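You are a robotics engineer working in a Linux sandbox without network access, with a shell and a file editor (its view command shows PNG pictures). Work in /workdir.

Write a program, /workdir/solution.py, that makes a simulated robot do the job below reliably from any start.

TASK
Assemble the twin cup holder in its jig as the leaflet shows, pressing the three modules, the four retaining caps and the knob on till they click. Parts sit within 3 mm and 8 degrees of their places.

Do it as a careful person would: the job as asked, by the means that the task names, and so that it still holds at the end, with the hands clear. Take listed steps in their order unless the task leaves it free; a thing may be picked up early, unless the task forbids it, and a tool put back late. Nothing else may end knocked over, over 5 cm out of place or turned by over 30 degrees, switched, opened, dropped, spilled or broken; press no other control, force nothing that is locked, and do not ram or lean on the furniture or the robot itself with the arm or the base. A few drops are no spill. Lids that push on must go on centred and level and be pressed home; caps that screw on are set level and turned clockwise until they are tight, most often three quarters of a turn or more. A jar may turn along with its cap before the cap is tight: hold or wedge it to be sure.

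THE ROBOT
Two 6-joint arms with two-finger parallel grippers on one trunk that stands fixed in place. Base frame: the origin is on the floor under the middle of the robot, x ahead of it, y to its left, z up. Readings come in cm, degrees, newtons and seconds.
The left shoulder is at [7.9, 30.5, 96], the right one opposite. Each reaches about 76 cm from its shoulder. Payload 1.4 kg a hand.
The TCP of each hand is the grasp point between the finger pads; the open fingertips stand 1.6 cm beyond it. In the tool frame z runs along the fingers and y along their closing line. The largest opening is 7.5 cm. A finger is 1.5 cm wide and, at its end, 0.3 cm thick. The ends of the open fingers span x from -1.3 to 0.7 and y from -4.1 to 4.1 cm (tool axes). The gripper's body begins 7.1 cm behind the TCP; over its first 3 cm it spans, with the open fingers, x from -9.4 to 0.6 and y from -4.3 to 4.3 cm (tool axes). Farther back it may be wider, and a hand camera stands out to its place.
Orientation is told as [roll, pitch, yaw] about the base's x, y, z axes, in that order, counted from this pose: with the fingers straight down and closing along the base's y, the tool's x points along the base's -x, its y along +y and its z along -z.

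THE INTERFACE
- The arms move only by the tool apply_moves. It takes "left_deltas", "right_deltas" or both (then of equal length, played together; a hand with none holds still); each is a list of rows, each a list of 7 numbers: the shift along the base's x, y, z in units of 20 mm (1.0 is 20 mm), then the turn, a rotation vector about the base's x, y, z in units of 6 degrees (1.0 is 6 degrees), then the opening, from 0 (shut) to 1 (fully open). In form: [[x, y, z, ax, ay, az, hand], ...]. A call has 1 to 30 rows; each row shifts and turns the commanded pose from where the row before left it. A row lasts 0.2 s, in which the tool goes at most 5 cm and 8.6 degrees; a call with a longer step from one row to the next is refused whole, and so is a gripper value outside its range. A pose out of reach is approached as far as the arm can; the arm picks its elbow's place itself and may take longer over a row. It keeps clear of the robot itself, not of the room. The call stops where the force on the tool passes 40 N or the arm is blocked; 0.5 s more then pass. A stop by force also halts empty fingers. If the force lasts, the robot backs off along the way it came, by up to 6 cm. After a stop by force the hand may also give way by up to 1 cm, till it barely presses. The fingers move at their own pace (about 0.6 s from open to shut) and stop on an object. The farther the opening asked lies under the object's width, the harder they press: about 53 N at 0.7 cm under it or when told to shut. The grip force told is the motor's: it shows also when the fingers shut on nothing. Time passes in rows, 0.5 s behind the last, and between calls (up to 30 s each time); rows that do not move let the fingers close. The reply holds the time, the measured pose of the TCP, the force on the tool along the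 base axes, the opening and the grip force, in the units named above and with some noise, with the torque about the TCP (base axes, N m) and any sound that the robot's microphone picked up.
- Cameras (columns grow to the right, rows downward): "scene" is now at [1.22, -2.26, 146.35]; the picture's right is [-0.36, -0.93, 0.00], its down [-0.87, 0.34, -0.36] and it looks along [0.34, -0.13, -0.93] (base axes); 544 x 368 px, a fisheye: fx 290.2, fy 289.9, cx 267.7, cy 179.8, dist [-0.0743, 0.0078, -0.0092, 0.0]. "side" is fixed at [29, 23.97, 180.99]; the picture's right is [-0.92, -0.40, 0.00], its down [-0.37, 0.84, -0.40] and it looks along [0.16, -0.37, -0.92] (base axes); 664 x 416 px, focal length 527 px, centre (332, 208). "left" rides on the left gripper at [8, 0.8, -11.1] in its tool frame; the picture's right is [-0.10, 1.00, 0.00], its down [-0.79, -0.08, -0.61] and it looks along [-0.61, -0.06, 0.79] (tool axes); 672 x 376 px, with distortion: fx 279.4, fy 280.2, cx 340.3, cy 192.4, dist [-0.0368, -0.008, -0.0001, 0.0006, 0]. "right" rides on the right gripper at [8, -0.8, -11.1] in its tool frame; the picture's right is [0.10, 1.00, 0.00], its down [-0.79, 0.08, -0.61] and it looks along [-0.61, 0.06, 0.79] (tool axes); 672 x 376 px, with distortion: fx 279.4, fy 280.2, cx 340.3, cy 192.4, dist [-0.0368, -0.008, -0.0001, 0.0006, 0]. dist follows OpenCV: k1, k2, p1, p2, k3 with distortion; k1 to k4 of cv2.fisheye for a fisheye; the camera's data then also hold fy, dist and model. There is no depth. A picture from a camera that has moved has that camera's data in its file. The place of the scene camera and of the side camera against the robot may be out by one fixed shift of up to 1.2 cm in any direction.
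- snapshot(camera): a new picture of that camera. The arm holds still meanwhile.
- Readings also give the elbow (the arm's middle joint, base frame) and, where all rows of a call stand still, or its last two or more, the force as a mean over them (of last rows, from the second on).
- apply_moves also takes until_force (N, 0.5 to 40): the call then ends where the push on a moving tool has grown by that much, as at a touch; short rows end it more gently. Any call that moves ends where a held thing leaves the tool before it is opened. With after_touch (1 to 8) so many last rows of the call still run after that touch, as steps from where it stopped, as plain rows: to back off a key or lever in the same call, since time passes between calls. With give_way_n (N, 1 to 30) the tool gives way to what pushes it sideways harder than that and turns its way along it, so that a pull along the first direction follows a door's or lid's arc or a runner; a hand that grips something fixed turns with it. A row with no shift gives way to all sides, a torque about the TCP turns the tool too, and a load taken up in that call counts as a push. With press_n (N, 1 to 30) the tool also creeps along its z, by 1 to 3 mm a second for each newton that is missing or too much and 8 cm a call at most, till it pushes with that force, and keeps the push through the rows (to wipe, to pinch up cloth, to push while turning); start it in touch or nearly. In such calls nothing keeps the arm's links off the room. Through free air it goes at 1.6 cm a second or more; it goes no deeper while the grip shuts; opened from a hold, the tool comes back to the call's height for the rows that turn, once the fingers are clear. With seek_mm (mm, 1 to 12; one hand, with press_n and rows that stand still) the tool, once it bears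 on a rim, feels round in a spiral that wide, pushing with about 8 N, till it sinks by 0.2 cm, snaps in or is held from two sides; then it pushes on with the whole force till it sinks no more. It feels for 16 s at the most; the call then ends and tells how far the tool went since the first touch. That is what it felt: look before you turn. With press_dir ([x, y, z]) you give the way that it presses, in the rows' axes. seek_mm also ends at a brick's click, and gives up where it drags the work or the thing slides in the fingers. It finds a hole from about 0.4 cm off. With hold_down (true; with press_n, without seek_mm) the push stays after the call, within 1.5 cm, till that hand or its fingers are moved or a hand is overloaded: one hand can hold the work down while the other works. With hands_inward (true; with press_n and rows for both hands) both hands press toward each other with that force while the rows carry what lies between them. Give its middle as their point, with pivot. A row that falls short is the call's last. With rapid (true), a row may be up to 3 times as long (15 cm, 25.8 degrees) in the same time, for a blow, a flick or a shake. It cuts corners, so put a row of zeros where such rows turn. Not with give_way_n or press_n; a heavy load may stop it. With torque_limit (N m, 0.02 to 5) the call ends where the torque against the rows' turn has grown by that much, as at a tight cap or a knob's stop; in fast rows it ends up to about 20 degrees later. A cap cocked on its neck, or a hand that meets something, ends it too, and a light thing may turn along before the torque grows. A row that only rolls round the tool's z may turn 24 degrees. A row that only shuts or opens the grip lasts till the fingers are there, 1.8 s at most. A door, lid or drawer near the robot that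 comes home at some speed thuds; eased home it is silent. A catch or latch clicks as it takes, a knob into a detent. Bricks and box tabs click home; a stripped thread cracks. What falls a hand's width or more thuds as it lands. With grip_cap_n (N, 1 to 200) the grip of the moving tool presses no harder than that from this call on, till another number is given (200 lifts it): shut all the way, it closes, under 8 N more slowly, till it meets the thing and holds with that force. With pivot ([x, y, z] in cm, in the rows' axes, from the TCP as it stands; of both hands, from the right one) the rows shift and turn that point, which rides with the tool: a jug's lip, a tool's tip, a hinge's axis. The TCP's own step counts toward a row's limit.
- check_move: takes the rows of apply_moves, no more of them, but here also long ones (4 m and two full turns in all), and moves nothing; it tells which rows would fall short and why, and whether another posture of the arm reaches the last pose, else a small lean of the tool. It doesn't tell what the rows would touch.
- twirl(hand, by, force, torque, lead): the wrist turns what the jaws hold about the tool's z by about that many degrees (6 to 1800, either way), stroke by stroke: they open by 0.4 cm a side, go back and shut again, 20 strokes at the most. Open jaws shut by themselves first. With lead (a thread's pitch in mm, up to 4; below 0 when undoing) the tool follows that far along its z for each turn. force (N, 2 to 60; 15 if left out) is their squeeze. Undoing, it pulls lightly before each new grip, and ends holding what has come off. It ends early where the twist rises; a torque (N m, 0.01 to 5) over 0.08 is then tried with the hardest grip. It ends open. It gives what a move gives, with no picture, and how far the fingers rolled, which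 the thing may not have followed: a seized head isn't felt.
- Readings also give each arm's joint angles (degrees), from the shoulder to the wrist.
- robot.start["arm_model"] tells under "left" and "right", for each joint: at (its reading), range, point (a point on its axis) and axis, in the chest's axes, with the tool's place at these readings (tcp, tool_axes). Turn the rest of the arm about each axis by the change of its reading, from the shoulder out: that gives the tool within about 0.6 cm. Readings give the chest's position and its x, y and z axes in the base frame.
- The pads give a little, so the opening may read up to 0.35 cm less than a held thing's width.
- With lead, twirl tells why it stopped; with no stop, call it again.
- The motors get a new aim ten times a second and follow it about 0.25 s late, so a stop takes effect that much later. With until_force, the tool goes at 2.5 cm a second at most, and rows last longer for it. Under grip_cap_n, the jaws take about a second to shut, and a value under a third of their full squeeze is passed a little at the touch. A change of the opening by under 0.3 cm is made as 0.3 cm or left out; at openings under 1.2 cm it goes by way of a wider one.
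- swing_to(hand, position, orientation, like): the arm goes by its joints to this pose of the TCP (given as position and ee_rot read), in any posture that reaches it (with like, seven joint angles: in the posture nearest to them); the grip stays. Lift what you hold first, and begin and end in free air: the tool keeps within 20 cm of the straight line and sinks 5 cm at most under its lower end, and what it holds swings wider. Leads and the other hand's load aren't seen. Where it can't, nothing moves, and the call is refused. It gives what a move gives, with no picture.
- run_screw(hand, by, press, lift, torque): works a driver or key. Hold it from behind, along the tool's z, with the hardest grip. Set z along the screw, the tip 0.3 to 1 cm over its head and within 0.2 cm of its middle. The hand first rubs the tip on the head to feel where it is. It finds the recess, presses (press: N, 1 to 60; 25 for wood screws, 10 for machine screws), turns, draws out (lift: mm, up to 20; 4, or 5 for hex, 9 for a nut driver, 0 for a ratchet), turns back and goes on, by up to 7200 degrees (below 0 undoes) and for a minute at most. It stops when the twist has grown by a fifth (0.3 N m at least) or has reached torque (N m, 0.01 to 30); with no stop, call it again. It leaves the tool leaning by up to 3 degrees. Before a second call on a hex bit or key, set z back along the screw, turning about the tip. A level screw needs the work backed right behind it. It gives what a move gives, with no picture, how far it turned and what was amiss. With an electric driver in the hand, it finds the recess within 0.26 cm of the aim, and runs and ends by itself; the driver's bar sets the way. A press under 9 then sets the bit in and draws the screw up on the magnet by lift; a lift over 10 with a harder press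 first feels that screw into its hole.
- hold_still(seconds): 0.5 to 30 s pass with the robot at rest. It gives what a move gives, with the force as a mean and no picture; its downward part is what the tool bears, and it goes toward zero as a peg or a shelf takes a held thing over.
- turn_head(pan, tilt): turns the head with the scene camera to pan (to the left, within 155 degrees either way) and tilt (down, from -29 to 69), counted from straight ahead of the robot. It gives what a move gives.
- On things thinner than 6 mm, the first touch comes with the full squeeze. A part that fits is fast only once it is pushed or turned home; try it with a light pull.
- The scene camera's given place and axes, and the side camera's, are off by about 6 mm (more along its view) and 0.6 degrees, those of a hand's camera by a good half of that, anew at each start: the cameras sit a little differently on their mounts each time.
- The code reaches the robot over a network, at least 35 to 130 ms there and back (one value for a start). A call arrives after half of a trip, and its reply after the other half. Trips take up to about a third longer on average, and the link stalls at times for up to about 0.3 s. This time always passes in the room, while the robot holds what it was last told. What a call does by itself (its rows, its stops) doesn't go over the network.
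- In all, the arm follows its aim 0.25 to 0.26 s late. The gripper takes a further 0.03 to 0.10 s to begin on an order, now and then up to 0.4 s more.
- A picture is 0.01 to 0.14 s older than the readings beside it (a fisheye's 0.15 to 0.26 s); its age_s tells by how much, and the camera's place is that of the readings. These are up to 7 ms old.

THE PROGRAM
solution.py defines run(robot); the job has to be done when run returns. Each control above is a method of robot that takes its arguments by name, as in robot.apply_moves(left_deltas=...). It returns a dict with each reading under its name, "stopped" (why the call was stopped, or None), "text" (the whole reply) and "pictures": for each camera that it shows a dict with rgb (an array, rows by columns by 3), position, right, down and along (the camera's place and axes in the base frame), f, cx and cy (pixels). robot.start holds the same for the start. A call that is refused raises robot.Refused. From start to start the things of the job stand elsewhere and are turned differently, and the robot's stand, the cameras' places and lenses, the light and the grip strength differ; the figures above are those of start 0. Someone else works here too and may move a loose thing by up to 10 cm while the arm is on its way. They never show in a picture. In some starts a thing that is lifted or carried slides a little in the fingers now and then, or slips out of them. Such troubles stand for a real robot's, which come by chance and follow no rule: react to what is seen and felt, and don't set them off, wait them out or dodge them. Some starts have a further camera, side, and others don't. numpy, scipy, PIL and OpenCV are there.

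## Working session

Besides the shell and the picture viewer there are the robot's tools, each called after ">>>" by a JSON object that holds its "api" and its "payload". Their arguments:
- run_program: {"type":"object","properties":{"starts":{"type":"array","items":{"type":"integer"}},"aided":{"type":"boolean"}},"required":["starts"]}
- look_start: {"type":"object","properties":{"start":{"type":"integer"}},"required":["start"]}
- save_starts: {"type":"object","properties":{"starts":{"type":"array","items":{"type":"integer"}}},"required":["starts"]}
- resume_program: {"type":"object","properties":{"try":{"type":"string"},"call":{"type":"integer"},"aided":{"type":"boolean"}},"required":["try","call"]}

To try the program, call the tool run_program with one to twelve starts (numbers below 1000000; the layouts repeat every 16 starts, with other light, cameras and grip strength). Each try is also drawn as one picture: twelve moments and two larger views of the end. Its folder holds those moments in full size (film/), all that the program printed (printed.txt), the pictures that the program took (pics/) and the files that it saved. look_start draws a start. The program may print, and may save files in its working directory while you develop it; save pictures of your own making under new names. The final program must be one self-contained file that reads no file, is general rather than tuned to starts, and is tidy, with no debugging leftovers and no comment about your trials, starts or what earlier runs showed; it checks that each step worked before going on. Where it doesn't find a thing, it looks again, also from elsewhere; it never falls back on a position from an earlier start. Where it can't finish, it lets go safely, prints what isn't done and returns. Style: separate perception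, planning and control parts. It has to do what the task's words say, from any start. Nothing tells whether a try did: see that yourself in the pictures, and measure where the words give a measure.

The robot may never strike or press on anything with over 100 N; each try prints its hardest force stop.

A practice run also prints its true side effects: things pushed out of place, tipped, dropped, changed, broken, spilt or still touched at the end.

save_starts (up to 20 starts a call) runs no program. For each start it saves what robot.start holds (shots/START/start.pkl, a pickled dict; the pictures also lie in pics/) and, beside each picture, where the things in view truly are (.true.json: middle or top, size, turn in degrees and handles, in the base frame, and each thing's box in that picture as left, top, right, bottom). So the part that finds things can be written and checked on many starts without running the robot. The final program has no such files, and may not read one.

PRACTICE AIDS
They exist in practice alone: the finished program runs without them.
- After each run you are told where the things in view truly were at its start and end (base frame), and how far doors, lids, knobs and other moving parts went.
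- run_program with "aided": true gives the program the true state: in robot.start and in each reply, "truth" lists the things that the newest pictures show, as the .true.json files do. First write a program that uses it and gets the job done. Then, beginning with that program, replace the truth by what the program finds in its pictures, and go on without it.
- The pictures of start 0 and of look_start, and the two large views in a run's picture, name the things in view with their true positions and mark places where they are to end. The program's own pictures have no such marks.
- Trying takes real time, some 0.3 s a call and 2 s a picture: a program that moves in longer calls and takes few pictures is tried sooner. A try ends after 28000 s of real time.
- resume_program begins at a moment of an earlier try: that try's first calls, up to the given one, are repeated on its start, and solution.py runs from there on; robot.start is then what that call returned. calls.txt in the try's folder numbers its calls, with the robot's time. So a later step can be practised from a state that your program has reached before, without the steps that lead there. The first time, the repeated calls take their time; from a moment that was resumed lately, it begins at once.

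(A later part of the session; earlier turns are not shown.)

```bash
cd /workdir/dev; cat src/60_clearance.py src/62_grasps.py src/64_paths.py src/66_views.py
```

```text
# ======================================================================================
# Planning: clearance
# ======================================================================================

PARK = {hand: pose(attitude(0), (26, 33 * side, 99)) for hand, side in SIDE.items()}
NEVER = 1e3     # the cost of what can't be done


class Relief:
    """The heights of the things on and around the table, on a grid, widened by three margins."""

    LOW, CELL, SIZE = np.array([10.0, -75.0]), 0.125, np.array([680, 1080])
    TIGHT, NEAR, WIDE = range(3)

    def __init__(self, world, without=None):
        heights = np.full(self.SIZE, TABLE_Z - 0.1, np.float32)      # the soft arm may graze the table
        for *box, height in FURNITURE:
            corners = carry(world.housing, np.c_[rectangle(*box), np.zeros(4)])[:, :2]
            cv2.fillConvexPoly(heights, np.int32((corners - self.LOW) / self.CELL)[:, ::-1].copy(), TABLE_Z + height)
        for shape, where in world.bodies(without):
            points = carry(where, shape.skin)
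            np.maximum.at(heights, self._cells(points), points[:, 2].astype(np.float32))
        self.layers = [cv2.dilate(heights, np.ones((size, size), np.uint8)) for size in (3, 7, 17)]

    def _cells(self, points):
        cells = np.clip((points[..., :2] - self.LOW) / self.CELL, 0, self.SIZE - 1).astype(np.int32)
        return cells[..., 0], cells[..., 1]

    def height(self, points, layer):
        return self.layers[layer][self._cells(points)]

    def open_ground(self, points):
        """How far points lie from all that stands on the table; the holes in parts don't count as open."""
        _, labels, stats, _ = cv2.connectedComponentsWithStats(np.uint8(self.layers[self.TIGHT] < TABLE_Z + 0.1))
        free = (labels > 0) & (stats[labels, cv2.CC_STAT_AREA] * self.CELL ** 2 > 60)
        return cv2.distanceTransform(np.uint8(free), cv2.DIST_L2, 3)[self._cells(points)] * self.CELL

    def clearance(self, points, layer):
        """The least height of each cloud of points over the relief."""
        return (points[..., 2] - self.height(points, layer)).min(-1)


class Space:
    """Rates the poses of the hands by the arms' reach and by what stands in their way."""

    def __init__(self, world, calibrations, without=None):
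        self.relief, self.calibrations, self.failures = Relief(world, without), calibrations, world.failures

    def blind(self, tools, points):
        """Whether something stands between each tool's camera and its point."""
        eyes = carry(tools, camera_mount("left")[:3, 3] * (1, 0, 1))
        lines = points[..., None, :] + np.linspace(0.06, 1, 16)[:, None] * (eyes - points)[..., None, :]
        return self.relief.clearance(lines, Relief.NEAR) < 0

    def repeats(self, hand, tools):
        """How often something went wrong from about each pose."""
        return sum((norm(tools[:, :3, 3] - tool[:3, 3], axis=1) < 3.5) & ((tools[:, :3, :3] * tool[:3, :3]).sum((1, 2)) > 2.8)
                   for other, tool in self.failures if other == hand)

    def posture_cost(self, hand, tools):
        q = self.calibrations[hand].rough_readings(tools)
        room = np.minimum(q - JOINT_LOW, JOINT_HIGH - q) / (1, 1, 4.7, 1, 1, 1)
        cost = (np.maximum(12 - room, 0) ** 2).sum(-1) / 20
        return np.where(room.min(-1) > 4, cost, NEVER), q

    def body_points(self, hand, tools, q):
        """Points on the gripper's body, the camera and the wrist."""
        (_, _, _, centre), wrist, _ = links(hand, q + self.calibrations[hand].values[9:15])
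        wrist = pose(wrist, centre + self.calibrations[hand].values[:3])
        return np.concatenate([carry(tools, BODY_CLOUD), carry(wrist, WRIST_CLOUD)], -2)

    def body_cost(self, hand, tools, q, margin=0.7):
        points = self.body_points(hand, tools, q)
        free = self.relief.clearance(points, Relief.WIDE) - margin
        other = PARK[HANDS[1 - HANDS.index(hand)]][:2, 3]
        apart = norm(np.maximum((points[..., :2] - other) * (1, -SIDE[hand]) * (1, -1), 0), axis=-1).min(-1)
        return np.where((free > 0) & (apart > 18), np.maximum(1 - free, 0), NEVER)

    def collides(self, hand, tool):
        points = self.body_points(hand, tool, self.calibrations[hand].readings(tool))
        return self.relief.clearance(points, Relief.NEAR) < 0.3

    def finger_cost(self, tools, openings):
        points = finger_points(tools, openings)
        tight, near = (self.relief.clearance(points, layer) for layer in (Relief.TIGHT, Relief.NEAR))
        return np.where(tight > -0.06, 1.5 * (near < -0.06), NEVER)

    def cost(self, hand, tools, openings=None, lift=3.0):
        """The cost of each tool pose in a stack, reached from above; the fingers count if openings are given."""
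        cost, q = self.posture_cost(hand, tools)
        live = np.flatnonzero(cost < NEVER)
        cost[live] = np.maximum(cost[live], self.posture_cost(hand, lifted(tools[live], lift))[0])
        cost[live] += 4 * self.repeats(hand, tools[live])
        for chunk in np.array_split(live, len(live) // 2000 + 1):
            cost[chunk] += self.body_cost(hand, tools[chunk], q[chunk])
            if openings is not None:
                chunk = chunk[cost[chunk] < NEVER]
                cost[chunk] += self.finger_cost(tools[chunk], np.broadcast_to(openings, len(tools))[chunk])
        return cost


# ======================================================================================
# Planning: grasps and regrasps
# ======================================================================================

ANGLE_STEP = 5.0
OPENING_MARGIN, RELEASE_MARGIN = 1.2, 0.7
MOVE_COST = 5.0
HOVER = 4.5      # how far over a grasp the hand stops to look


class Grasps:
    """Tool poses in a part's frame: each of its grips, from either side, at every angle about the closing line."""

    def __init__(self, kind):
        angles = np.arange(0, 360, ANGLE_STEP)
        poses = []
        for grip, side in itertools.product(kind.grips, (1, -1)):
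            ahead = unit(np.cross(side * grip.axis, X_AXIS if grip.axis[2] > 0.9 else -Z_AXIS))
            frame = np.array([ahead, side * grip.axis, np.cross(ahead, side * grip.axis)]).T
            poses.append(pose(frame @ rot(1, angles), grip.point) @ shift(*-PAD))
        self.poses = np.concatenate(poses)
        self.widths, self.costs = (np.repeat(values, 2 * len(angles)) for values in
                                   zip(*((grip.width, grip.cost) for grip in kind.grips)))
        if kind.flat:
            self.poses[:, 2, 3] += 0.06 - finger_points(self.poses, self.widths)[..., 2].min(1)
        free = kind.shape.distance(finger_points(self.poses, self.widths + 0.4)).min(1)
        self.costs = self.costs + NEVER * (free < -0.03)

    @staticmethod
    def turned(values, steps):
        """For each grasp, the value of the grasp that lies so many angle steps on."""
        count = round(360 / ANGLE_STEP)
        by_angle = values.reshape(*values.shape[:-1], values.shape[-1] // count, count)
        return np.roll(by_angle, -steps, -1).reshape(values.shape)


GRASPS = {kind: Grasps(kind) for kind in KINDS.values()}


@dataclass
class Move:
    """One pick and place: the tool's pose in the part's frame, and the pose that the part is brought to."""
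    hand: str
    grasp: np.ndarray
    width: float
    goal: np.ndarray
    cost: float
    place: int = None       # the index of the place in the housing; None for a stop on the table
    release: float = 0.0    # how far above its place it has to be let go
    drag: np.ndarray = None     # the fingers' way, if they don't grip the part but draw it over the table
    hooked: bool = False        # whether they draw it by a hole rather than by friction


def pinched(held, grasp):
    """A part's pose in the tool frame once the closing jaws have centred it and turned it into line."""
    pinch, axis = carry(inverse(held), PAD), grasp[:3, 1]
    pinch = pinch - axis * ((pinch - carry(grasp, PAD)) @ axis)
    swing = np.cross(held[:3, :3] @ axis, Y_AXIS)
    axes = turn(unit(swing) * np.arcsin(norm(swing)) / DEG) @ held[:3, :3]
    return pose(axes, PAD - axes @ pinch)


def lean_of(tools):
    return np.arccos(np.clip(-tools[..., 2, 2], -1, 1)) / DEG


class Router:
    """Finds the cheapest way for a part into the housing, with stops on the table to take it anew."""

    TILTS = (0, 1, -1, 2, -2)       # angle steps by which a part may lean when it is set down

    def __init__(self, kind, space, world):
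        self.kind, self.space, self.world, self.grasps = kind, space, world, GRASPS[kind]

    def _rate(self, poses, margin, extra):
        """Costs by part pose, hand and grasp, and for each the best of the part's like turns.

        The fingers count if it is given by what margin they open.
        """
        turns, grasps, costs = self.kind.symmetries, self.grasps.poses, self.grasps.costs
        total = np.full((len(poses), len(HANDS), len(grasps), len(turns)), NEVER, np.float32)
        ups = np.einsum("sj,kji->ski", poses[:, 2, :3], turns[:, :3, :3])
        level = np.abs(ups @ grasps[:, :3, 1].T) < 0.4
        s, k, g = np.nonzero(level & (ups @ grasps[:, :3, 2].T < -0.4) & (costs < NEVER))
        parts = (poses[:, None] @ turns)[s, k]
        tools = parts @ grasps[g]
        for h, hand in enumerate(HANDS):
            cost = self.space.cost(hand, tools, margin and self.grasps.widths[g] + margin) + costs[g]
            cost[cost < NEVER] += extra(hand, tools[cost < NEVER], parts[cost < NEVER])
            total[s, h, g, k] = cost
        return total.min(-1), total.argmin(-1)

    def _on_table(self, poses, alone=False):
        def extra(_hand, tools, _parts):
            lowest = carry(tools, FINGER_CLOUD[:10] * (1, 0, 1))[..., 2].min(-1)
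            blind = self.space.blind(lifted(tools, HOVER), carry(tools, PAD))
            return (lean_of(tools) / 60) ** 2 + 5 * blind + NEVER * (alone & (lowest < TABLE_Z - 0.06))
        return self._rate(poses, None if alone else OPENING_MARGIN, extra)

    def _fitting(self, start):
        """The best cost of fitting the part by hand and grasp, and a function that gives that move."""
        grasps, heights = self.grasps, np.arange(0, self.kind.spare + 0.01, 0.5)
        options = list(itertools.product(self.world.free_places(self.kind), heights))
        poses = np.array([self.world.housing @ lifted(self.kind.places[place], height) for place, height in options])

        def extra(hand, tools, parts):
            tilted = [self.space.posture_cost(hand, parts @ self.kind.tilted(signs) @ inverse(parts) @ tools)[0]
                      for signs in self.kind.corners]
            upright = ((lean_of(tools) - 12) / 8.5) ** 2 + (np.maximum(tools[:, 2, 0] * 10, 0) / 4) ** 2
            bend = self.space.posture_cost(hand, tools)[1][:, 2] - ELBOW_STRAIGHT
            return upright + np.min(tilted or [0], axis=0) + (np.maximum(45 - bend, 0) / 6) ** 2

        cost, turns = self._rate(poses, RELEASE_MARGIN, extra)
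        cost += (0.6 * np.array(options)[:, 1] + 0.1 * norm(poses[:, :2, 3] - start[:2, 3], axis=1))[:, None, None]
        best = cost.argmin(0)

        def move(h, g, grasp, total):
            place, height = options[best[h, g]]
            goal = self.world.housing @ self.kind.places[place] @ self.kind.symmetries[turns[best[h, g], h, g]]
            return Move(HANDS[h], grasp, grasps.widths[g], goal @ grasps.poses[g] @ inverse(grasp), total, place, height)
        return cost.min(0), move

    def _stops(self, rests):
        """Poses at which the part can be set down, on a few free spots that suit the one hand, the other or both."""
        kind, relief = self.kind, self.space.relief
        grid = np.stack(np.meshgrid(np.arange(28, 66, 1.0), np.arange(-55, 40, 1.0), [0.0]), -1).reshape(-1, 3)
        width = np.ptp(kind.shape.vertices[:, 1]) / 2 if kind.shape.radius > 3 else kind.shape.radius
        spare = np.minimum(relief.open_ground(grid), self.world.room(grid) - 0.5) - width
        grid, spare, spots = grid[spare > 1.1], spare[spare > 1.1], []
        left, right = (np.abs(norm(grid[:, :2] - BASE[hand][:2], axis=1) - 40) for hand in HANDS)
        merit = 1.5 * np.minimum(spare, 3.5) - np.abs(grid[:, 1] - self.world.housing[1, 3]) / 15
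        for strain in (np.maximum(left, right), left, right) * 3 if len(grid) else ():
            apart = np.min([norm(grid - spot, axis=1) for spot in spots], axis=0) if spots else 0
            spots.append(grid[np.argmax(merit - strain / 2 + np.minimum(apart, 8))])
        poses = [kind.lying(rest, kind.yaws(rest, 15.0), spot) for rest in rests for spot in spots]
        poses = np.concatenate(poses) if poses else np.zeros((0, 4, 4))
        points = carry(poses, kind.shape.skin[::7])
        inside = self.world.room(points.reshape(-1, 3)).reshape(points.shape[:2]) > 1.2
        return poses[(inside & (relief.height(points, Relief.WIDE) < TABLE_Z + 0.1)).all(1)]

    def _via_stops(self, start, fitting):
        """Stops on the table, and by stop, hand and grasp the cost of going on by way of it."""
        grasps, kind = self.grasps, self.kind
        rest = int(np.argmin([start[2, :3] @ down for down in kind.downs]))
        sideways = [k for k, down in enumerate(kind.downs) if not down[2]][:1] * bool(kind.downs[rest][2] > 0)
        stops = self._stops({0, rest, *sideways})
        taking, turns = self._on_table(stops, alone=True)
        tilts = self.TILTS if len(kind.downs) > 1 else self.TILTS[:1]
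        setting = np.array([Grasps.turned(taking, tilt) + 0.4 * tilt ** 2 for tilt in tilts])
        tilt, setting = np.array(tilts)[setting.argmin(0)], setting.min(0)
        onward = fitting
        for _ in range(4):
            via = MOVE_COST + setting + (taking + onward).min((1, 2), keepdims=True, initial=NEVER)
            onward = np.minimum(fitting, via.min(0, initial=NEVER))

        def move(h, g, grasp, total):
            s = via[:, h, g].argmin()
            like = Grasps.turned(np.arange(len(grasps.poses)), tilt[s, h, g])[g]
            tool = stops[s] @ kind.symmetries[turns[s, h, like]] @ grasps.poses[like]
            goal = tool @ inverse(grasp)
            goal = lifted(goal, TABLE_Z - carry(goal, kind.shape.vertices)[:, 2].min())
            return Move(HANDS[h], grasp, grasps.widths[g], goal, total)
        return via.min(0, initial=NEVER), move

    def ease(self, poses):
        """For each pose, the cost of the best grasp of the part there."""
        return self._on_table(poses)[0].min((1, 2))

    def first_move(self, start):
        """The first move of the best way from a pose to one of the free places."""
        grasps = self.grasps
        taking, turns = (values[0] for values in self._on_table(start[None]))
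        ways = [self._fitting(start)]
        if (taking + ways[0][0]).min() > taking.min() + ways[0][0].min() + MOVE_COST:
            ways.append(self._via_stops(start, ways[0][0]))
        onward, move = min(ways, key=lambda way: (taking + way[0]).min())
        h, g = np.unravel_index((taking + onward).argmin(), taking.shape)
        return move(h, g, self.kind.symmetries[turns[h, g]] @ grasps.poses[g], (taking + onward)[h, g])


# ======================================================================================
# Planning: paths
# ======================================================================================

def straight(start, end, spacing=1.0):
    """Poses along a straight way, without its start."""
    step = gap(end, start)
    count = int(max(norm(step[:3]), norm(step[3:]) / 3) / spacing) + 1
    return np.array([nudge(start, step * k / count) for k in range(1, count + 1)])


def transit(space, hand, start, end, opening, load=np.zeros((0, 3))):
    """Joint waypoints between two tool poses: up, across at the least safe height, and down.

    The load is a cloud of points in the tool frame.
    """
    calibration = space.calibrations[hand]
    cloud = np.vstack([finger_points(np.eye(4), opening), load])

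    def upward(tool, height):
        tools = np.array([tool, *straight(tool, lifted(tool, max(height - tool[2, 3], 0)), 2.0)])
        return within_limits(calibration.readings(tools))

    azimuths = [calibration.readings(tool)[0] for tool in (start, end)]
    stops = [[]] + [[np.r_[azimuth, 10, 100, 70, 0, 0]] for azimuth in (np.mean(azimuths), *azimuths)]
    ways = []
    for height, via in itertools.product(min(start[2, 3], end[2, 3]) + np.arange(0, 22, 2.0), stops):
        up, down = upward(start, height), upward(end, height)[::-1]
        corners = [up[-1], *via, down[0]]
        across = np.concatenate([np.linspace(a, b, int(np.abs(b - a).max() / 1.5) + 3)
                                 for a, b in zip(corners, corners[1:])])
        tools = calibration.rough_tools(across)
        points = np.concatenate([carry(tools, cloud), space.body_points(hand, tools, across)], -2)
        wanted = min(2.2 + 0.1 * np.ptp(cloud, axis=0).max() * bool(len(load)), 0.5 + norm(np.ptp(tools[:, :3, 3], axis=0)) / 4)
        shortfall = np.maximum(wanted - space.relief.clearance(points, Relief.WIDE), 0).sum()
        ways.append((shortfall, [*up[1:], *via, *down]))
        if not shortfall:
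            break
    return min(ways, key=lambda way: way[0])[1]


# ======================================================================================
# Planning: where to look and press from
# ======================================================================================

def viewpoint(space, hand, point, distance, bearing=0.0, lean=0.0):
    """The cost and the tool pose of the best view of a point, with the camera about so far from it.

    The bearing is the wanted direction of the view, counted from the line between the arm and the point.
    """
    away = point - BASE[hand]
    bearings, leans, distances = (grid.ravel() for grid in np.meshgrid(
        np.arange(-110, 111, 10), np.arange(-20, 51, 5), distance * np.array([1, 1.2, 1.45])))
    axes = attitude(np.arctan2(away[1], away[0]) / DEG + bearings, leans)
    camera = space.calibrations[hand].camera()
    target = camera[:3, 3] + np.outer(distances, unit(camera[:3, 2] - 0.12 * camera[:3, 1]))
    tools = pose(axes, point - (axes @ target[..., None])[..., 0])
    cost = space.cost(hand, tools, lift=0.0) + ((bearings - bearing) / 25) ** 2 + ((leans - lean) / 14) ** 2
    cost += 8 * (distances / distance - 1) + 10 * space.blind(tools, point + 0.5 * Z_AXIS)
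    cost += NEVER * (space.relief.clearance(finger_points(tools, MAX_OPENING), Relief.WIDE) < 1.5)
    return cost.min(), tools[cost.argmin()]


def plan_poke(space, hand, point, opening):
    """The cost and the tool pose of the best way to press down on a point; the wrist should bear little of it."""
    away = point - BASE[hand]
    bearings, leans = (grid.ravel() for grid in np.meshgrid(np.arange(-120, 121, 10), np.arange(5, 41, 2.5)))
    axes = attitude(np.arctan2(away[1], away[0]) / DEG + bearings, leans)
    tools = pose(axes, point - axes @ TIP_EDGE)
    q = np.nan_to_num(space.calibrations[hand].rough_readings(tools))
    wrist = torques_for(hand, q, 30 * Z_AXIS, carry(forward(hand, q), TIP_EDGE)[:, None])[:, 3:] / STIFFNESS[3:]
    cost = space.cost(hand, tools, opening) + (norm(wrist, axis=1) / 5) ** 2 + (leans / 20) ** 2
    return cost.min(), tools[cost.argmin()]


def plan_sounding(space, hold, goal, level):
    """A pose near its goal at which a held part would rest flat on a surface of that level, or None."""
    shape = hold.part.kind.shape
    offsets = np.vstack([circle(radius, step=30) for radius in (0.6, 0.9, 1.6, 2.0, 2.5, 3.2, 4.0)])
    poses = pose(goal[:3, :3], np.c_[goal[:2, 3] + offsets, np.full(len(offsets), level)])
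    under = carry(poses, shape.skin[shape.skin[:, 2] < 0.01])
    borne = (np.abs(space.relief.height(under, Relief.TIGHT) - level) < 0.05).mean(1)
    cost = space.finger_cost(poses @ inverse(hold.pose), np.full(len(poses), hold.width)) + norm(offsets, axis=1)
    cost += NEVER * ((borne < 0.35) | (space.relief.clearance(under, Relief.NEAR) < -0.05))
    cost += 3 * (space.relief.clearance(under, Relief.WIDE) < -0.05)
    return poses[cost.argmin()] if cost.min() < NEVER else None
```

```bash
cd /workdir/dev; cat exp_debug.py; cat sm.py; cat dv.py; cat ed.py; cat build.py
```

```text
# ---- development harness
import os,pickle,traceback,time,rec,json
START=int(os.getcwd().split('start')[-1].split('_')[0])
CFG=json.load(open('/workdir/dev/cfg.json'))
def save_state(job,robot):
    arms=job.hands.arms; keep={h:(a.robot,a.reply) for h,a in arms.items()}
    for a in arms.values(): a.robot=None; a.reply={k:v for k,v in a.reply.items() if k!='pictures'}
    S=dict(H=job.world.housing,parts=[(p.kind.name,p.pose,p.certainty,p.place) for p in job.world.parts],arms={h:({k:v for k,v in a.__dict__.items() if k!='calibration'},a.calibration.__dict__) for h,a in arms.items()})
    pickle.dump(S,open(f'state_{robot.n}.pkl','wb'))
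    for h,a in arms.items(): a.robot,a.reply=keep[h]
    log('STATE',robot.n,'cpu',time.process_time(),'MB',__import__('resource').getrusage(0).ru_maxrss//1024)
def load_state(robot,path):
    S=pickle.load(open(path,'rb')); job=Job.__new__(Job); arms={}
    for h,(d,c) in S['arms'].items():
        a=arms[h]=Arm.__new__(Arm); a.__dict__.update(d); a.robot=robot; a.calibration=Calibration.__new__(Calibration); a.calibration.__dict__.update(c)
    job.world=World(S['H']); job.world.parts=[Part(KINDS[n],w,c,p) for n,w,c,p in S['parts']]
    job.hands,job.watcher=Hands(arms,job.world),Watcher(job.world); job.scout=Scout(job.hands,job.watcher); job.handler=Handler(job.hands,job.watcher,job.scout)
    return job
INSERT=Fitter.insert; RNG=np.random.default_rng(START)
def dropping(self):
    Fitter.insert=INSERT; self._close_in()
    self.arm.slide(shift(*RNG.uniform(-2,2,2))@self.above(2.5))
    self.arm.set_grip(self.hold.width+1.5); self.arm.send([self.arm.aim]*3); self.arm.set_grip(0); log('DROPPED',self.kind.name)
    raise Halted('dropped')
def run(robot):
    robot=rec.Rec(robot); plan=CFG.get(str(START),CFG.get('all'))
    try:
        if CFG.get('resume'): robot.n=int(CFG['resume'].split('_')[-1][:-4]); job=load_state(robot,CFG['resume'])
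        else: job=Job(robot); robot.note('H',H=job.world.housing); job.scout.take_stock(); save_state(job,robot)
        log('STOCK',[(k.name,job.world.missing(k)) for k in KINDS.values() if job.world.missing(k)])
        for name in plan or [k.name for k in KINDS.values() for _ in job.world.free_places(k)]:
            if name=='far':
                far=lambda p:min(norm(p.middle[:2]-BASE[h][:2]) for h in HANDS)
                for n in range(3):
                    p=max(job.world.loose(),key=far); log('FAR',p.kind.name,far(p))
                    if far(p)<65: break
                    job.handler.advance(p)
                    if job.world.missing(p.kind): job.scout.search(p.kind,job.handler.lost_at)
            elif name.startswith('drop:'):
                Fitter.insert=dropping
                try: job.fit_one(KINDS[name[5:]]); log('DONE',name[5:])
                except Impasse as e: log('IMPASSE',e)
            else: job.fit_one(KINDS[name]); log('DONE',name)
            save_state(job,robot)
        job.hands.park(); log('END')
    except Exception:
        log('CRASH',traceback.format_exc()[-900:]); print(traceback.format_exc()[-200:])
"""python sm.py RUN: one-line-per-start summary"""
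import sys,glob,re
for d in sorted(glob.glob(f'/workdir/runs/{sys.argv[1]}_*')):
    out=[]; att=0; plans=0
    for l in open(d+'/out.txt'):
        w=l.split()
        if len(w)<2: continue
        if w[1]=='plan': plans+=1
        if w[1]=='ATTEMPT': att+=1
        if w[1]=='DONE': out.append(f'{w[2][:2]}{plans}/{att}'); att=plans=0
        if w[1]=='SETBACK': out.append(f'<{w[0]} '+re.sub(r'.*\(.(.*).\)',r'\1',l.strip())[:44]+'>')
        if w[1]=='HALT': out.append(f'<{w[0]} HALT {" ".join(w[2:5])}>')
        if w[1] in('CRASH','END','REFUSED'): out.append(w[1]+w[0])
    print(d.split('/')[-1],*out)
"""Development helpers."""
import sys; sys.path.insert(0,'/workdir/dev')
from lib import *
from shots import shots
import rec, pickle, time
np.set_printoptions(precision=2,suppress=True,linewidth=170)
def gam(im,g=0.6): return (255*(im/255.)**g).astype('u1')
def save(im,f='/tmp/a.png'): cv2.imwrite(f,np.ascontiguousarray(im[...,::-1]))
def told(r,h): return pose(Rotation.from_euler('xyz',r[h+'_ee_rot'],degrees=True).as_matrix()@FINGERS_DOWN,r[h+'_position'])
def tiles(ims,cols):
    ims=list(ims)
    while len(ims)%cols: ims.append(ims[0]*0)
    return np.vstack([np.hstack(ims[i:i+cols]) for i in range(0,len(ims),cols)])
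def crop(pic,centre,half,size=300,marks=(),text='',g=.7):
    """zoomed crop round a 3-D point; marks: list of (points3d, colour)"""
    c=pic.project(np.array(centre,float)); w=half*280/norm(centre-pic.pose[:3,3]); k=size/(2*w)
    M=np.array([[k,0,size/2-k*c[0]],[0,k,size/2-k*c[1]]]); im=cv2.warpAffine(gam(pic.rgb,g),M,(size,size),flags=cv2.INTER_CUBIC)
    for P,col in marks:
        if len(P):
            for u in pic.project(P)@M[:,:2].T+M[:,2]:
                if np.abs(u).max()<5000: cv2.circle(im,(int(u[0]*8),int(u[1]*8)),8,col,-1,cv2.LINE_AA,3)
    for i,t in enumerate(text.split('\n')): cv2.putText(im,t,(3,12+13*i),0,.42,(255,255,0),1,cv2.LINE_AA)
    return im
def marks(pic,shape,where,col=(255,0,255),others=()): return (carry(where,shape.points[edges_in_view(pic,shape,where,others)]),col)
def upright(pic,centre,half,size=300,marks=(),text='',g=.7,up=(0,0,1),gain=1.):
    """virtual pinhole view aimed at a 3-D point, with 'up' upward"""
    centre=np.array(centre,float); e=pic.pose[:3,3]; z=unit(centre-e); x=unit(np.cross(z,up)); y=np.cross(z,x); d=norm(centre-e)
    u=(np.arange(size)-size/2+.5)/size*2*half; P=centre+u[None,:,None]*x+u[:,None,None]*y
    im=gam(np.clip(pic.sample(pic.rgb,pic.project(P),cv2.INTER_CUBIC)*gain,0,255),g)
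    for Q,col in marks:
        if len(Q):
            v=np.asarray(Q)-e; v=np.c_[v@x,v@y]/(v@z)[:,None]*d/half*size/2+size/2-.5
            for w in v:
                if np.abs(w).max()<5000: cv2.circle(im,(int(w[0]*8),int(w[1]*8)),7,col,-1,cv2.LINE_AA,3)
    for i,t in enumerate(text.split('\n')): cv2.putText(im,t,(3,12+13*i),0,.42,(255,255,0),1,cv2.LINE_AA)
    return im
def escore(pic,shape,where,others=(),cap=.08,mean=False):
    i=edges_in_view(pic,shape,where,others)
    if len(i)<2: return 0.
    px,n=pic.normals(carry(where,shape.points[i]),shape.tangents[i]@where[:3,:3].T)
    o,s,l=pic.edge_strength(px,n,1); v=np.sqrt(np.minimum(s[:,len(o)//2]/l.mean(1),3*cap)/cap)
    return v.mean() if mean else v.sum()
def scan(make,P,views,keys,span,n=9,rounds=2,refit=None,mean=True):
    P=dict(P)
    for r in range(rounds):
        for k in keys:
            sp=(span[k] if isinstance(span,dict) else span)/(1+r); xs=P[k]+np.linspace(-sp,sp,n); sc=[]
            for x in xs:
                sh=make({**P,k:x}); sc.append(sum(escore(p,sh,w,mean=mean) for p,w in views))
            sc=np.array(sc); j=int(np.clip(sc.argmax(),1,n-2)); c=np.polyfit(xs[j-1:j+2]-xs[j],sc[j-1:j+2],2)
            P[k]=float(xs[j]+np.clip(-c[1]/2/min(c[0],-1e-9),-sp/4,sp/4))
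        if refit: views=refit(make(P),views)
        print({k:round(v,3) for k,v in P.items()},flush=True)
    return P,views
MASK=np.zeros((376,672),'u1')
cv2.fillPoly(MASK,[np.array([[120,305],[160,245],[262,148],[276,150],[264,300],[345,296],[345,335],[405,335],[408,165],[422,162],[545,300],[480,376],[130,376]])],1)
def load_views(run):
    """pictures of a data run with their readings; housing pose"""
    L=rec.load('/workdir/runs/'+run); H=[kw['H'] for n,kw,r,t in L if n=='note:H'][0]; start=L[0][2]
    return [s for s in shots(run)],H,start
def calibrate(run,h,verbose=False):
    S,H,start=load_views(run); S=[s for s in S if s['cam']==h]
    cal=Calibration(h,fit_camera_mount(Picture(start['pictures'][h]),camera_mount(h),7.5)); out=[]
    for s in S:
        n=s['note']; p=Picture(s['pic'],n['tool']@cal.mount); p.cover_hand(n['tool'],n['width']); f=fit_housing(p,H,.5 if len(out)>2 else 1.5)
        s['p']=p; s['f']=f; s['ok']=f.support>.75 and f.count>200
        if s['ok']:
            e=gap(cal.tool(n['q'],n['trend']),H@inverse(f.pose)@p.pose@inverse(cal.camera())); cal.learn(n['q'],n['trend'],p,f,H); s['pred']=e; out.append(s)
    for s in S:
        n=s['note']; s['model']=cal.tool(n['q'],n['trend'])@cal.camera()
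        if s['ok']: s['true']=H@inverse(s['f'].pose)@s['p'].pose; s['res']=gap(s['model']@inverse(cal.camera()),s['true']@inverse(cal.camera()))
    return cal,S,H,start
def kind_of(n):
    for k in ('knob','mat','ring','finger','bezel','charger','lamp','dimmer','cap'):
        if k in n: return 'grip finger' if k=='finger' else k
def pic_of(v,key='pose'):
    p=Picture(v['pic'],v[key]); p.cover_hand(v[key]@inverse(v['model'])@v['tool'],v['width']); return p
def plot(series,xr,yr,size=(260,240),title=''):
    """series: list of (x,y,colour[,line])"""
    w,h=size; im=np.full((h,w,3),255,'u1'); X=lambda x:(np.asarray(x)-xr[0])/(xr[1]-xr[0])*w; Y=lambda y:h-(np.asarray(y)-yr[0])/(yr[1]-yr[0])*h
    for r,f,vert in ((xr,X,1),(yr,Y,0)):
        st=10**np.floor(np.log10((r[1]-r[0])/2.5)); st*=5 if (r[1]-r[0])/st>20 else 2 if (r[1]-r[0])/st>10 else 1
        for v in np.arange(np.ceil(r[0]/st)*st,r[1],st):
            c=int(f(v)); col=(120,)*3 if abs(v)<1e-9 else (220,)*3
            cv2.line(im,(c,0),(c,h),col) if vert else cv2.line(im,(0,c),(w,c),col)
            cv2.putText(im,f'{v:.3g}' if abs(v)>1e-9 else '0',(c+1,h-3) if vert else (1,c-1),0,.3,(0,0,0),1,cv2.LINE_AA)
    for s in series:
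        P=np.c_[X(s[0]),Y(s[1])].clip(-1000,3000)
        if len(s)>3: cv2.polylines(im,[np.int32(P*8)],False,s[2],1,cv2.LINE_AA,3)
        for p in P: cv2.circle(im,(int(p[0]*8),int(p[1]*8)),14,s[2],-1,cv2.LINE_AA,3)
    cv2.putText(im,title,(25,12),0,.42,(0,0,0),1,cv2.LINE_AA); cv2.rectangle(im,(0,0),(w-1,h-1),(0,0,0)); return im
def state(path):
    S=pickle.load(open('/workdir/runs/'+path,'rb')); w=World(S['H']); w.parts=[Part(KINDS[n],p,c,pl) for n,p,c,pl in S['parts']]; C={}
    w.failures=S.get('failures',[])
    for h,(d,c) in S['arms'].items(): C[h]=Calibration.__new__(Calibration); C[h].__dict__.update(c)
    return w,C
def truth_at(run,t):
    out={}
    for n,kw,r,_ in rec.load('/workdir/runs/'+run):
        if r.get('t',0)>t: break
        if r.get('truth'): out=r['truth']
    return out
import glob
def path(f): return glob.glob('/workdir/dev/src/'+f+'*')[0]
def sub(f,old,new):
    s=open(path(f)).read()
    if old not in s: print('MISSING',f,old[:70]); return
    open(path(f),'w').write(s.replace(old,new,1))
def between(f,a,b,new):
    s=open(path(f)).read()
    try: i=s.index(a); j=s.index(b,i) if b else len(s)
    except ValueError: print('MISSING',f,a[:50],b and b[:40]); return
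    open(path(f),'w').write(s[:i]+new+s[j:])
import sys,glob,re
src=''.join(open(f).read() for f in sorted(glob.glob('/workdir/dev/src/*.py')))
src=src.replace("import itertools\n","import itertools\nimport sys; sys.path.insert(0,'/workdir/dev'); from dbg import log, dump  #dbg\n",1)
open('/workdir/dev/lib.py','w').write(src)
if len(sys.argv)>1:
    if sys.argv[1]=='final': src=''.join(l for l in src.splitlines(True) if '#dbg' not in l); extra=''
    elif sys.argv[1]=='debug': extra='\n'+open('/workdir/dev/exp_debug.py').read()
    else: extra='\n'+open(f'/workdir/dev/{sys.argv[1]}.py').read()
    open('/workdir/solution.py','w').write(src.rstrip('\n')+'\n'+extra)
```

```bash
cd /workdir/dev; cat > stud.py <<'EOF'
"""python stud.py RUN..: last step of each stud attempt"""
import sys,glob,re
import numpy as np
rows=[]
for run in sys.argv[1:]:
  for d in sorted(glob.glob(f'/workdir/runs/{run}_*')):
    L=[l.strip() for l in open(d+'/out.txt')]
    cur=[]
    for i,l in enumerate(L):
        w=l.split()
        if len(w)<2: continue
        if w[1]=='hover': cur=[]
        if w[1] in('hover','touch','stir','sunk','seen'):
            v=[float(x) for x in re.findall(r'-?\d+\.\d*',l.split('[')[-1])]; cur.append((w[1],v))
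        if w[1]=='TEXT' and 'heard' in l: cur.append(('CLICK',None))
        if w[1]=='ATTEMPT' and w[2] in('cap','knob'):
            after=[]
            for m in L[i+1:i+30]:
                x=m.split()
                if len(x)<2: continue
                if x[1] in('hover','DONE','SETBACK','poke'): after.append(x[1]); break
                if x[1]=='press': after.append('p'+x[2])
                if x[1]=='TEXT' and 'heard' in m: after.append('CLICK')
            z=[v for n,v in cur if n=='seen'][0]
            rows.append((z[2],d.split('/')[-1],w[0],w[2],w[-1],' '.join(f'{n[:2]}{v[2]:.2f}' if v else n for n,v in cur if n!='hover'),f'xy{np.hypot(z[0],z[1]):.2f}',' '.join(after)))
for r in sorted(rows,reverse=True):
    if -0.62<r[0]<-0.1: print(*r[1:])
print(len(rows),sum(r[0]<=-0.62 for r in rows))
EOF
python stud.py 019 020 021 022
```

```text
Traceback (most recent call last):
  File "/workdir/dev/stud.py", line 25, in <module>
    rows.append((z[2],d.split('/')[-1],w[0],w[2],w[-1],' '.join(f'{n[:2]}{v[2]:.2f}' if v else n for n,v in cur if n!='hover'),f'xy{np.hypot(z[0],z[1]):.2f}',' '.join(after)))
                 ~^^^
IndexError: list index out of range
```

```bash
cd /workdir/dev; grep -n -B12 -A8 'ATTEMPT cap' ../runs/022_start47/out.txt | cut -c1-170 | head -70; cat dbg.py
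```

```text
647-1118   held #246 .85 26 [.01 .00 .00 -.00 -.00 .00]
648-1119     trim [.12 -.00 .18 .00] [-.06 .61 -.17 .15 .39 .03]
649-1120     trim [-.29 -.00 .00 .00] [-.05 -.12 .07 -.02 -.09 -.02]
650-1121     trim [-.24 -.13 .24 .00] [-.02 -.09 .04 -.59 .39 -.01]
651-1122     trim [-.18 .41 -.11 .00] [.03 -.02 -.00 .83 -.27 .00]
652-1123     trim [-.15 -.39 -.00 .00] [.02 .01 -.02 -.45 .06 -.02]
653-1123  hover [-.05 .12 .25]
654-1125  touch [.01 -.16 -.67]
655-1126  sunk [.05 -.03 -.87]
656-1127   anchor #247 .73 260 [.03 -.02 -.06 -.10 .22 -.10]
657-1127   held #248 .96 26 [.00 -.00 .00 -.00 -.00 .00]
658-1127  seen [.00 -.03 -.84]
659:1127 ATTEMPT cap 0 level True
660-1128   TEXT heard snap
661-1128  press 10 1.73 [-2.5, -1.4, 11.6] 1 [.03 3.59 2.31 -1.67 -.44 -.25]
662-1133 DONE cap
663-1133 STATE 709 cpu 70.29 MB 330
664-1133 plan cap right  lean 10 10 cost 2.05 place 2 .00 pad [.00 .00 .75]
665-1141   anchor #249 .66 397 [-.02 .06 .01 .13 .10 .74]
666-1141   locate cap #250 A .92 1.00 .30 [.05 .06 -.20 -.14 .11 -.00]
667-1145  at [.10 .07 .15 .24 -.29 -.01]
--
676-1165   held #257 1.00 27 [.00 .00 .00 -.00 -.01 -.00]
677-1165   resting .14 -.93
678-1170   anchor #258 .76 302 [.02 .01 .09 .56 -1.12 -.15]
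679-1170   held #259 .81 27 [.01 .00 .00 -.00 -.00 -.00]
680-1171     trim [-.00 -.34 .45 .00] [-.12 .01 .00 -.83 .59 .03]
681-1172     trim [-.12 .48 .00 .00] [-.14 -.13 .11 .33 .01 .05]
682-1172  hover [-.04 .10 .32]
683-1174  touch [.02 -.00 -.51]
684-1175  sunk [-.05 -.04 -.87]
685-1176   anchor #260 .72 290 [-.02 -.03 -.03 .03 -.52 -.07]
686-1176   held #261 1.00 27 [-.00 -.00 -.00 -.00 -.00 -.00]
687-1176  seen [-.06 .02 -.79]
688:1176 ATTEMPT cap 0 level True
689-1177  press 10 1.76 [-.7, -.8, 10.2] 0 [.09 4.37 2.15 .29 3.78 -.05]
690-1179   TEXT heard snap
691-1179  press 18 1.78 [-2.1, -1.6, 20.3] 1 [-.03 7.00 3.59 .84 7.16 .06]
692-1184 DONE cap
693-1184 STATE 741 cpu 71.56 MB 330
694-1184 plan cap right  lean 10 10 cost 2.41 place 1 .00 pad [.00 .00 .75]
695-1192   anchor #262 .65 338 [.00 -.02 .06 .07 -.14 .59]
696-1192   locate cap #263 A .87 1.00 .30 [.05 -.12 -.22 -.07 .07 .00]
--
710-1226   held #272 .88 25 [-.00 .00 -.00 -.00 -.00 -.00]
711-1227     trim [-.21 -.46 -1.01 -.00] [.05 .06 -.07 -.24 -.68 -.08]
712-1228     trim [-.21 -.18 -.66 -.00] [.07 .04 -.09 -.20 -.54 .02]
713-1229     trim [-.17 .08 -.33 -.00] [.07 -.11 .10 .09 -.30 .00]
714-1230     trim [-.00 -.10 -.22 -.00] [.04 .15 -.19 .07 -.00 -.02]
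715-1231     trim [-.00 -.00 -.34 -.00] [-.04 -.10 .20 -.10 -.04 .02]
716-1231  hover [-.07 .04 .24]
717-1232  touch [-.11 -.11 -.31]
718-1234  sunk [.07 -.09 -.46]
719-1234   anchor #273 .74 219 [-.05 .07 -.27 .16 3.19 -.11]
720-1234   held #274 .88 25 [-.00 .00 -.00 -.00 -.00 -.00]
721-1234  seen [.04 -.01 -.33]
722:1234 ATTEMPT cap 0 level True
723-1236  press 10 2.18 [-2.6, -.8, 10.6] 0 [-.03 4.01 3.07 -1.07 3.96 -.00]
724-1237  press 18 2.13 [.3, -1.1, 19.4] 0 [.07 6.68 4.36 -.27 7.69 .19]
725-1239  press 24 .33 [2.8, -2.5, 19.6] 0 [1.08 6.89 4.76 5.59 10.47 -.31]
726-1240   HALT stopped in row 4 (right hand): the arm was blocked (hand on something outside); the commanded pose is now the measured one [.44 11.25 6.96 2.67 11.99 -.13
727-1245   anchor #275 .72 225 [-.24 -.03 .04 .10 -.99 .24]
728-1245   placed #276 .02 .05 22 [-.00 .00 .42 -.00 -.00 .00]
729-1250   anchor #277 .76 653 [-.16 -.07 .01 -.16 .33 .22]
730-1250   placed #278 .10 .16 62 [-.00 .01 .51 -.21 .09 .00]
--
762-1303     trim [-.16 .33 -.17 -.00] [.08 -.04 -.04 .76 -.47 -.02]
763-1304     trim [-.14 -.36 .00 -.00] [.12 -.33 .01 -1.02 .06 -.01]
764-1305     trim [.17 .64 -.00 -.00] [-.01 .12 -.02 .21 .05 -.00]
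765-1306     trim [.10 .47 -.00 -.00] [-.00 .05 -.06 .32 -.01 -.01]
import numpy as np, re
ROBOT=[None]; F=[None]
def fmt(x):
    if isinstance(x,(float,np.floating)): return f'{x:.2f}'
    if isinstance(x,np.ndarray): return '['+' '.join(f'{v:.2f}' for v in x.ravel())+']'
    return str(x)
def log(*a):
    if ROBOT[0] is None: return
    if F[0] is None: F[0]=open('out.txt','a')
    print(f'{ROBOT[0].t:.0f}',re.sub(r'(?<![\d.])(-?)0\.',r'\1.',' '.join(map(fmt,a))),file=F[0],flush=True)
N=[0]
def dump(tag,p,*bodies):
    if ROBOT[0] is None: return ''
    ROBOT[0].note('fit',what=tag,pose=p.pose,covered=np.packbits(p.covered),bodies=list(bodies)); N[0]+=1
    return f'#{N[0]-1}'
```

```bash
cd /workdir/dev; sed -i "s/r'-?\\\\d+\\\\.\\\\d\*'/r'-?\\\\d*\\\\.\\\\d+'/" stud.py; grep -n findall stud.py; python stud.py 019 020 021 022
```

```text
14:            v=[float(x) for x in re.findall(r'-?\d*\.\d+',l.split('[')[-1])]; cur.append((w[1],v))
022_start32 1297 cap False to-0.22 st-0.30 st-0.32 su-0.33 se-0.12 xy0.26 hover
022_start32 1308 cap False to-0.30 su-0.41 se-0.13 xy0.14 hover
020_start17 1520 cap False to-0.03 st-0.02 st-0.02 se-0.13 xy0.34 hover
022_start45 1333 cap False to-0.17 st-0.16 st-0.18 se-0.14 xy0.13 hover
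022_start32 1574 cap False to-0.16 st-0.20 st-0.20 se-0.14 xy0.11 hover
020_start19 1447 cap False to-0.24 st-0.25 st-0.24 se-0.14 xy0.30 hover
020_start17 1541 cap False to-0.12 st-0.14 st-0.14 se-0.14 xy0.30 hover
022_start45 1148 cap False to-0.22 st-0.27 st-0.26 se-0.15 xy0.09 hover
022_start43 1450 cap False to-0.18 st-0.20 st-0.21 se-0.16 xy0.07 hover
022_start43 1372 cap False to-0.41 su-0.42 se-0.16 xy0.17 hover
022_start42 1288 cap False to-0.28 st-0.34 su-0.38 se-0.17 xy0.35 hover
020_start17 1737 knob False to-0.39 su-0.47 se-0.22 xy0.32 hover
022_start45 1260 cap False to-0.33 su-0.43 se-0.23 xy0.29 hover
022_start43 1519 cap False to-0.30 st-0.36 su-0.40 se-0.28 xy0.20 hover
022_start43 1357 cap False to-0.26 st-0.29 st-0.28 se-0.30 xy0.04 hover
022_start39 1338 cap True to-0.21 st-0.23 st-0.28 se-0.31 xy0.09 CLICK p10 DONE
022_start43 1537 cap True to-0.24 st-0.36 su-0.45 se-0.32 xy0.17 p10 p18 CLICK DONE
022_start47 1234 cap True to-0.31 su-0.46 se-0.33 xy0.04 p10 p18 p24 SETBACK
022_start37 1401 knob True to-0.73 se-0.40 xy0.02 p10 CLICK p18 DONE
022_start44 1411 cap True to0.14 CLICK st-0.56 su-0.49 se-0.41 xy0.28 DONE
022_start32 1586 cap True to-0.28 st-0.31 su-0.33 se-0.44 xy0.12 CLICK p10 DONE
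020_start18 1611 cap True to-0.18 st-0.79 se-0.58 xy0.06 CLICK p10 DONE
020_start25 1434 cap True to-0.37 su-0.86 se-0.61 xy0.09 CLICK p10 DONE
020_start20 1926 cap True to-0.66 su-0.73 se-0.61 xy0.05 CLICK p10 DONE
020_start18 1717 cap True to-0.75 se-0.61 xy0.21 CLICK p10 DONE
150 84
```

```bash
cd /workdir/dev; cat calls.py; python calls.py 022_start32 1450 1475 | cut -c1-220; awk '$1>=1440 && $1<=1512' ../runs/022_start32/out.txt | cut -c1-150
```

```text
"""python calls.py RUN t0 t1 [every]: readings of the calls in a time span"""
from dv import *
L=rec.load('/workdir/runs/'+sys.argv[1]); t0,t1=map(float,sys.argv[2:4]); ev=int(sys.argv[4]) if len(sys.argv)>4 else 1; k=0
for n,kw,r,t in L:
    if 't' in r and t0<=r['t']<=t1:
        k+=1
        if (k-1)%ev: continue
        h='left' if 'left_deltas' in kw or kw.get('hand',kw.get('camera'))=='left' else 'right'
        rows=np.array(kw.get(h+'_deltas',[[0]*7]))
        print(f"{r['t']:.0f}",n[:5],h[0],len(rows),np.round(rows[:,:6].sum(0)*np.repeat([2,6],3),1),r[h+'_position'],r[h+'_joint angles'],r[h+'_wrist_force'],r[h+'_width'],(r['stopped'] or '')[:70])
1450 apply r 3 [ 2.2  2.   4.2  6.4 -5.6 -0.1] [46.2, -6.98, 83.58] [20.8, 41.7, 0.0, 83.7, 49.2, 79.8, 97.4] [-3.5, -1.7, 1.7] 1.48 
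1451 apply r 1 [ 0.1  0.1  0.4  0.5 -0.3  0. ] [46.23, -6.99, 83.62] [20.7, 41.7, 0.0, 83.7, 49.2, 79.7, 97.4] [-2.1, -0.8, 0.7] 1.48 
1452 apply r 1 [0. 0. 0. 0. 0. 0.] [46.26, -6.93, 83.65] [20.8, 41.7, 0.0, 83.6, 49.1, 79.7, 97.4] [-2.0, -0.2, 0.7] 2.27 
1454 apply r 7 [ 0.4 -0.2  5.9  0.5 -1.2 -0.5] [46.33, -7.08, 87.52] [20.6, 39.3, 0.0, 78.3, 57.3, 79.7, 97.3] [0.4, 1.2, -1.3] 2.27 
1461 apply r 28 [ 19.  -41.2  -8.9 -19.9 -38.4  54.3] [65.7, -47.78, 81.26] [-16.3, 71.5, 0.0, 34.3, 39.6, 92.0, 4.0] [-9.2, 2.8, 0.8] 2.77 
1464 apply r 15 [-9.8  2.4  6.9  4.3 13.4  3.9] [55.59, -45.46, 87.24] [-17.2, 63.7, 0.0, 31.0, 71.7, 91.1, 1.9] [6.9, -2.3, -0.4] 7.49 stopped in row 11 (right hand): the force on the tool passed its limit
1465 swing r 1 [0 0 0 0 0 0] [56.29, -45.84, 87.4] [-17.3, 64.4, 0.0, 29.4, 71.0, 91.1, 1.9] [3.2, -1.0, 0.9] 7.49 
1467 apply r 9 [-3.9  0.4  4.3 -1.6 -6.8  1.1] [51.68, -45.02, 90.3] [-18.1, 41.1, 0.0, 65.9, 54.3, 90.3, 0.4] [6.7, -1.0, 0.5] 7.49 
1472 apply r 17 [ 11.   -1.1 -11.8  -6.  -12.1 -29.1] [61.83, -46.69, 77.65] [-14.3, 66.0, 0.0, 51.6, 35.0, 105.7, 29.2] [7.7, -2.9, -1.6] 2.81 
1441   anchor #306 .69 254 [.15 .03 -.15 1.01 -.87 .90]
1441   held #307 1.00 26 [.01 -.00 .00 .00 -.00 .00]
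1442     trim [-.00 .26 .00 .88] [-.25 .07 .19 -.10 .13 1.03]
1444     trim [-.26 .16 -.00 .00] [-.11 -.09 -.07 .14 -.03 -.04]
1444  hover [-.05 .13 .25]
1445  touch [-.07 -.00 -.42]
1446  sunk [-.04 .06 -.83]
1447   anchor #308 .67 224 [-.05 -.04 -.09 .07 .60 -.10]
1447   held #309 1.00 26 [.00 .00 .00 -.00 -.01 -.00]
1447  seen [-.12 .06 -.76]
1447 ATTEMPT cap 0 level True
1449   TEXT heard snap
1449  press 10 1.63 [-1.1, -.3, 11.4] 1 [-.18 3.76 2.24 1.05 -4.00 .45]
1454 DONE cap
1454 STATE 897 cpu 71.92 MB 339
1454 plan cap right  lean 30 30 cost 11.38 place 0 .00 pad [.00 .00 .75]
1461   locate cap #310  .09 1.00 .30 [1.48 -1.04 -.00 .04 .02 -.00]
1461 SETBACK Setback('a cap is not where it should be')
1464   HALT stopped in row 11 (right hand): the force on the tool passed its limit at 40 N (the readings are from after the stop); the commanded pose 
1467   anchor #311 .21 159 [.40 .03 -.31 .21 -1.42 1.47]
1467   cand cap .63 .18 [28.99 12.89 -5.53] False
1467   cand cap .60 .08 [22.49 23.76 -5.20] False
1467   cand cap .48 .01 [22.47 25.87 -5.22] False
1467   cand cap .46 .05 [24.68 24.25 -5.24] False
1467 plan cap right  lean 30 30 cost 9.40 place 0 .00 pad [.00 .00 .75]
1472   locate cap #312  .37 .13 .18 [-2.22 -3.60 .12 -.07 -.07 .00]
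1472 SETBACK Setback('a cap is not where it should be')
1477   cand cap .54 .07 [18.09 22.46 -5.25] False
1477   cand cap .54 .04 [28.77 12.74 -5.36] False
1477   cand cap .39 .07 [33.97 3.65 -5.24] False
1480   cand cap .57 .43 [29.72 16.18 -5.40] False
1480   cand cap .55 .24 [21.27 25.73 -5.52] False
1480   cand cap .54 .07 [18.09 22.46 -5.25] False
1480   cand cap .41 .04 [28.77 12.74 -5.36] False
1480   cand cap .34 .07 [33.97 3.65 -5.24] False
1484   cand cap .90 .47 [29.83 16.03 -5.40] False
1484   cand cap .49 .24 [21.27 25.73 -5.52] False
1484   cand cap .44 .04 [28.77 12.74 -5.36] False
1484   cand cap .42 .07 [18.09 22.46 -5.25] False
1484   cand cap .34 .07 [33.97 3.65 -5.24] False
1484 plan cap right  lean 40 40 cost 15.57 place None .00 pad [.00 .00 .75]
1491   locate cap #313  .09 1.00 .30 [.05 -.81 -.01 .00 -.04 .00]
1491 SETBACK Setback('a cap is not where it should be')
1496   cand cap .52 .02 [28.70 13.15 -5.68] False
1496   cand cap .48 .11 [19.27 24.78 -5.29] False
1496   cand cap .44 .13 [21.39 22.09 -5.26] False
1496   cand cap .44 .05 [19.48 27.24 -5.28] False
1499   anchor #314 .61 142 [.03 -.17 .01 -.56 .46 -.60]
1499   cand cap .68 .26 [23.43 25.54 -5.32] False
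1499   cand cap .59 .20 [29.50 16.24 -5.47] False
1499   cand cap .58 .07 [25.20 27.76 -5.15] False
1499   cand cap .55 .16 [22.73 28.40 -5.41] False
1499   cand cap .48 .11 [19.27 24.78 -5.29] False
1499   cand cap .44 .13 [21.39 22.09 -5.26] False
1499   cand cap .44 .05 [19.48 27.24 -5.28] False
1499   cand cap .40 .02 [28.70 13.15 -5.68] False
1499 plan cap right  lean 50 50 cost 14.78 place None .00 pad [.00 .00 .75]
1503   locate cap #315  .37 .01 .26 [9.27 2.84 -.40 -.07 -.07 .00]
1503 SETBACK Setback('a cap is not where it should be')
1506   cand cap .52 .06 [15.14 25.77 -5.38] False
1506   cand cap .45 .03 [19.42 25.46 -5.30] False
1506   cand cap .45 .02 [13.35 26.71 -5.25] False
1506   cand cap .39 .05 [23.28 22.30 -5.25] False
1509   cand cap .63 .45 [29.73 15.92 -5.27] False
1509   cand cap .52 .06 [15.14 25.77 -5.38] False
1509   cand cap .46 .03 [19.42 25.46 -5.30] False
1509   cand cap .45 .02 [13.35 26.71 -5.25] False
1509   cand cap .39 .01 [23.60 27.32 -5.45] False
1509   cand cap .32 .05 [23.28 22.30 -5.25] False
1509 plan cap right  lean 50 50 cost 12.44 place None .00 pad [.00 .00 .75]
```

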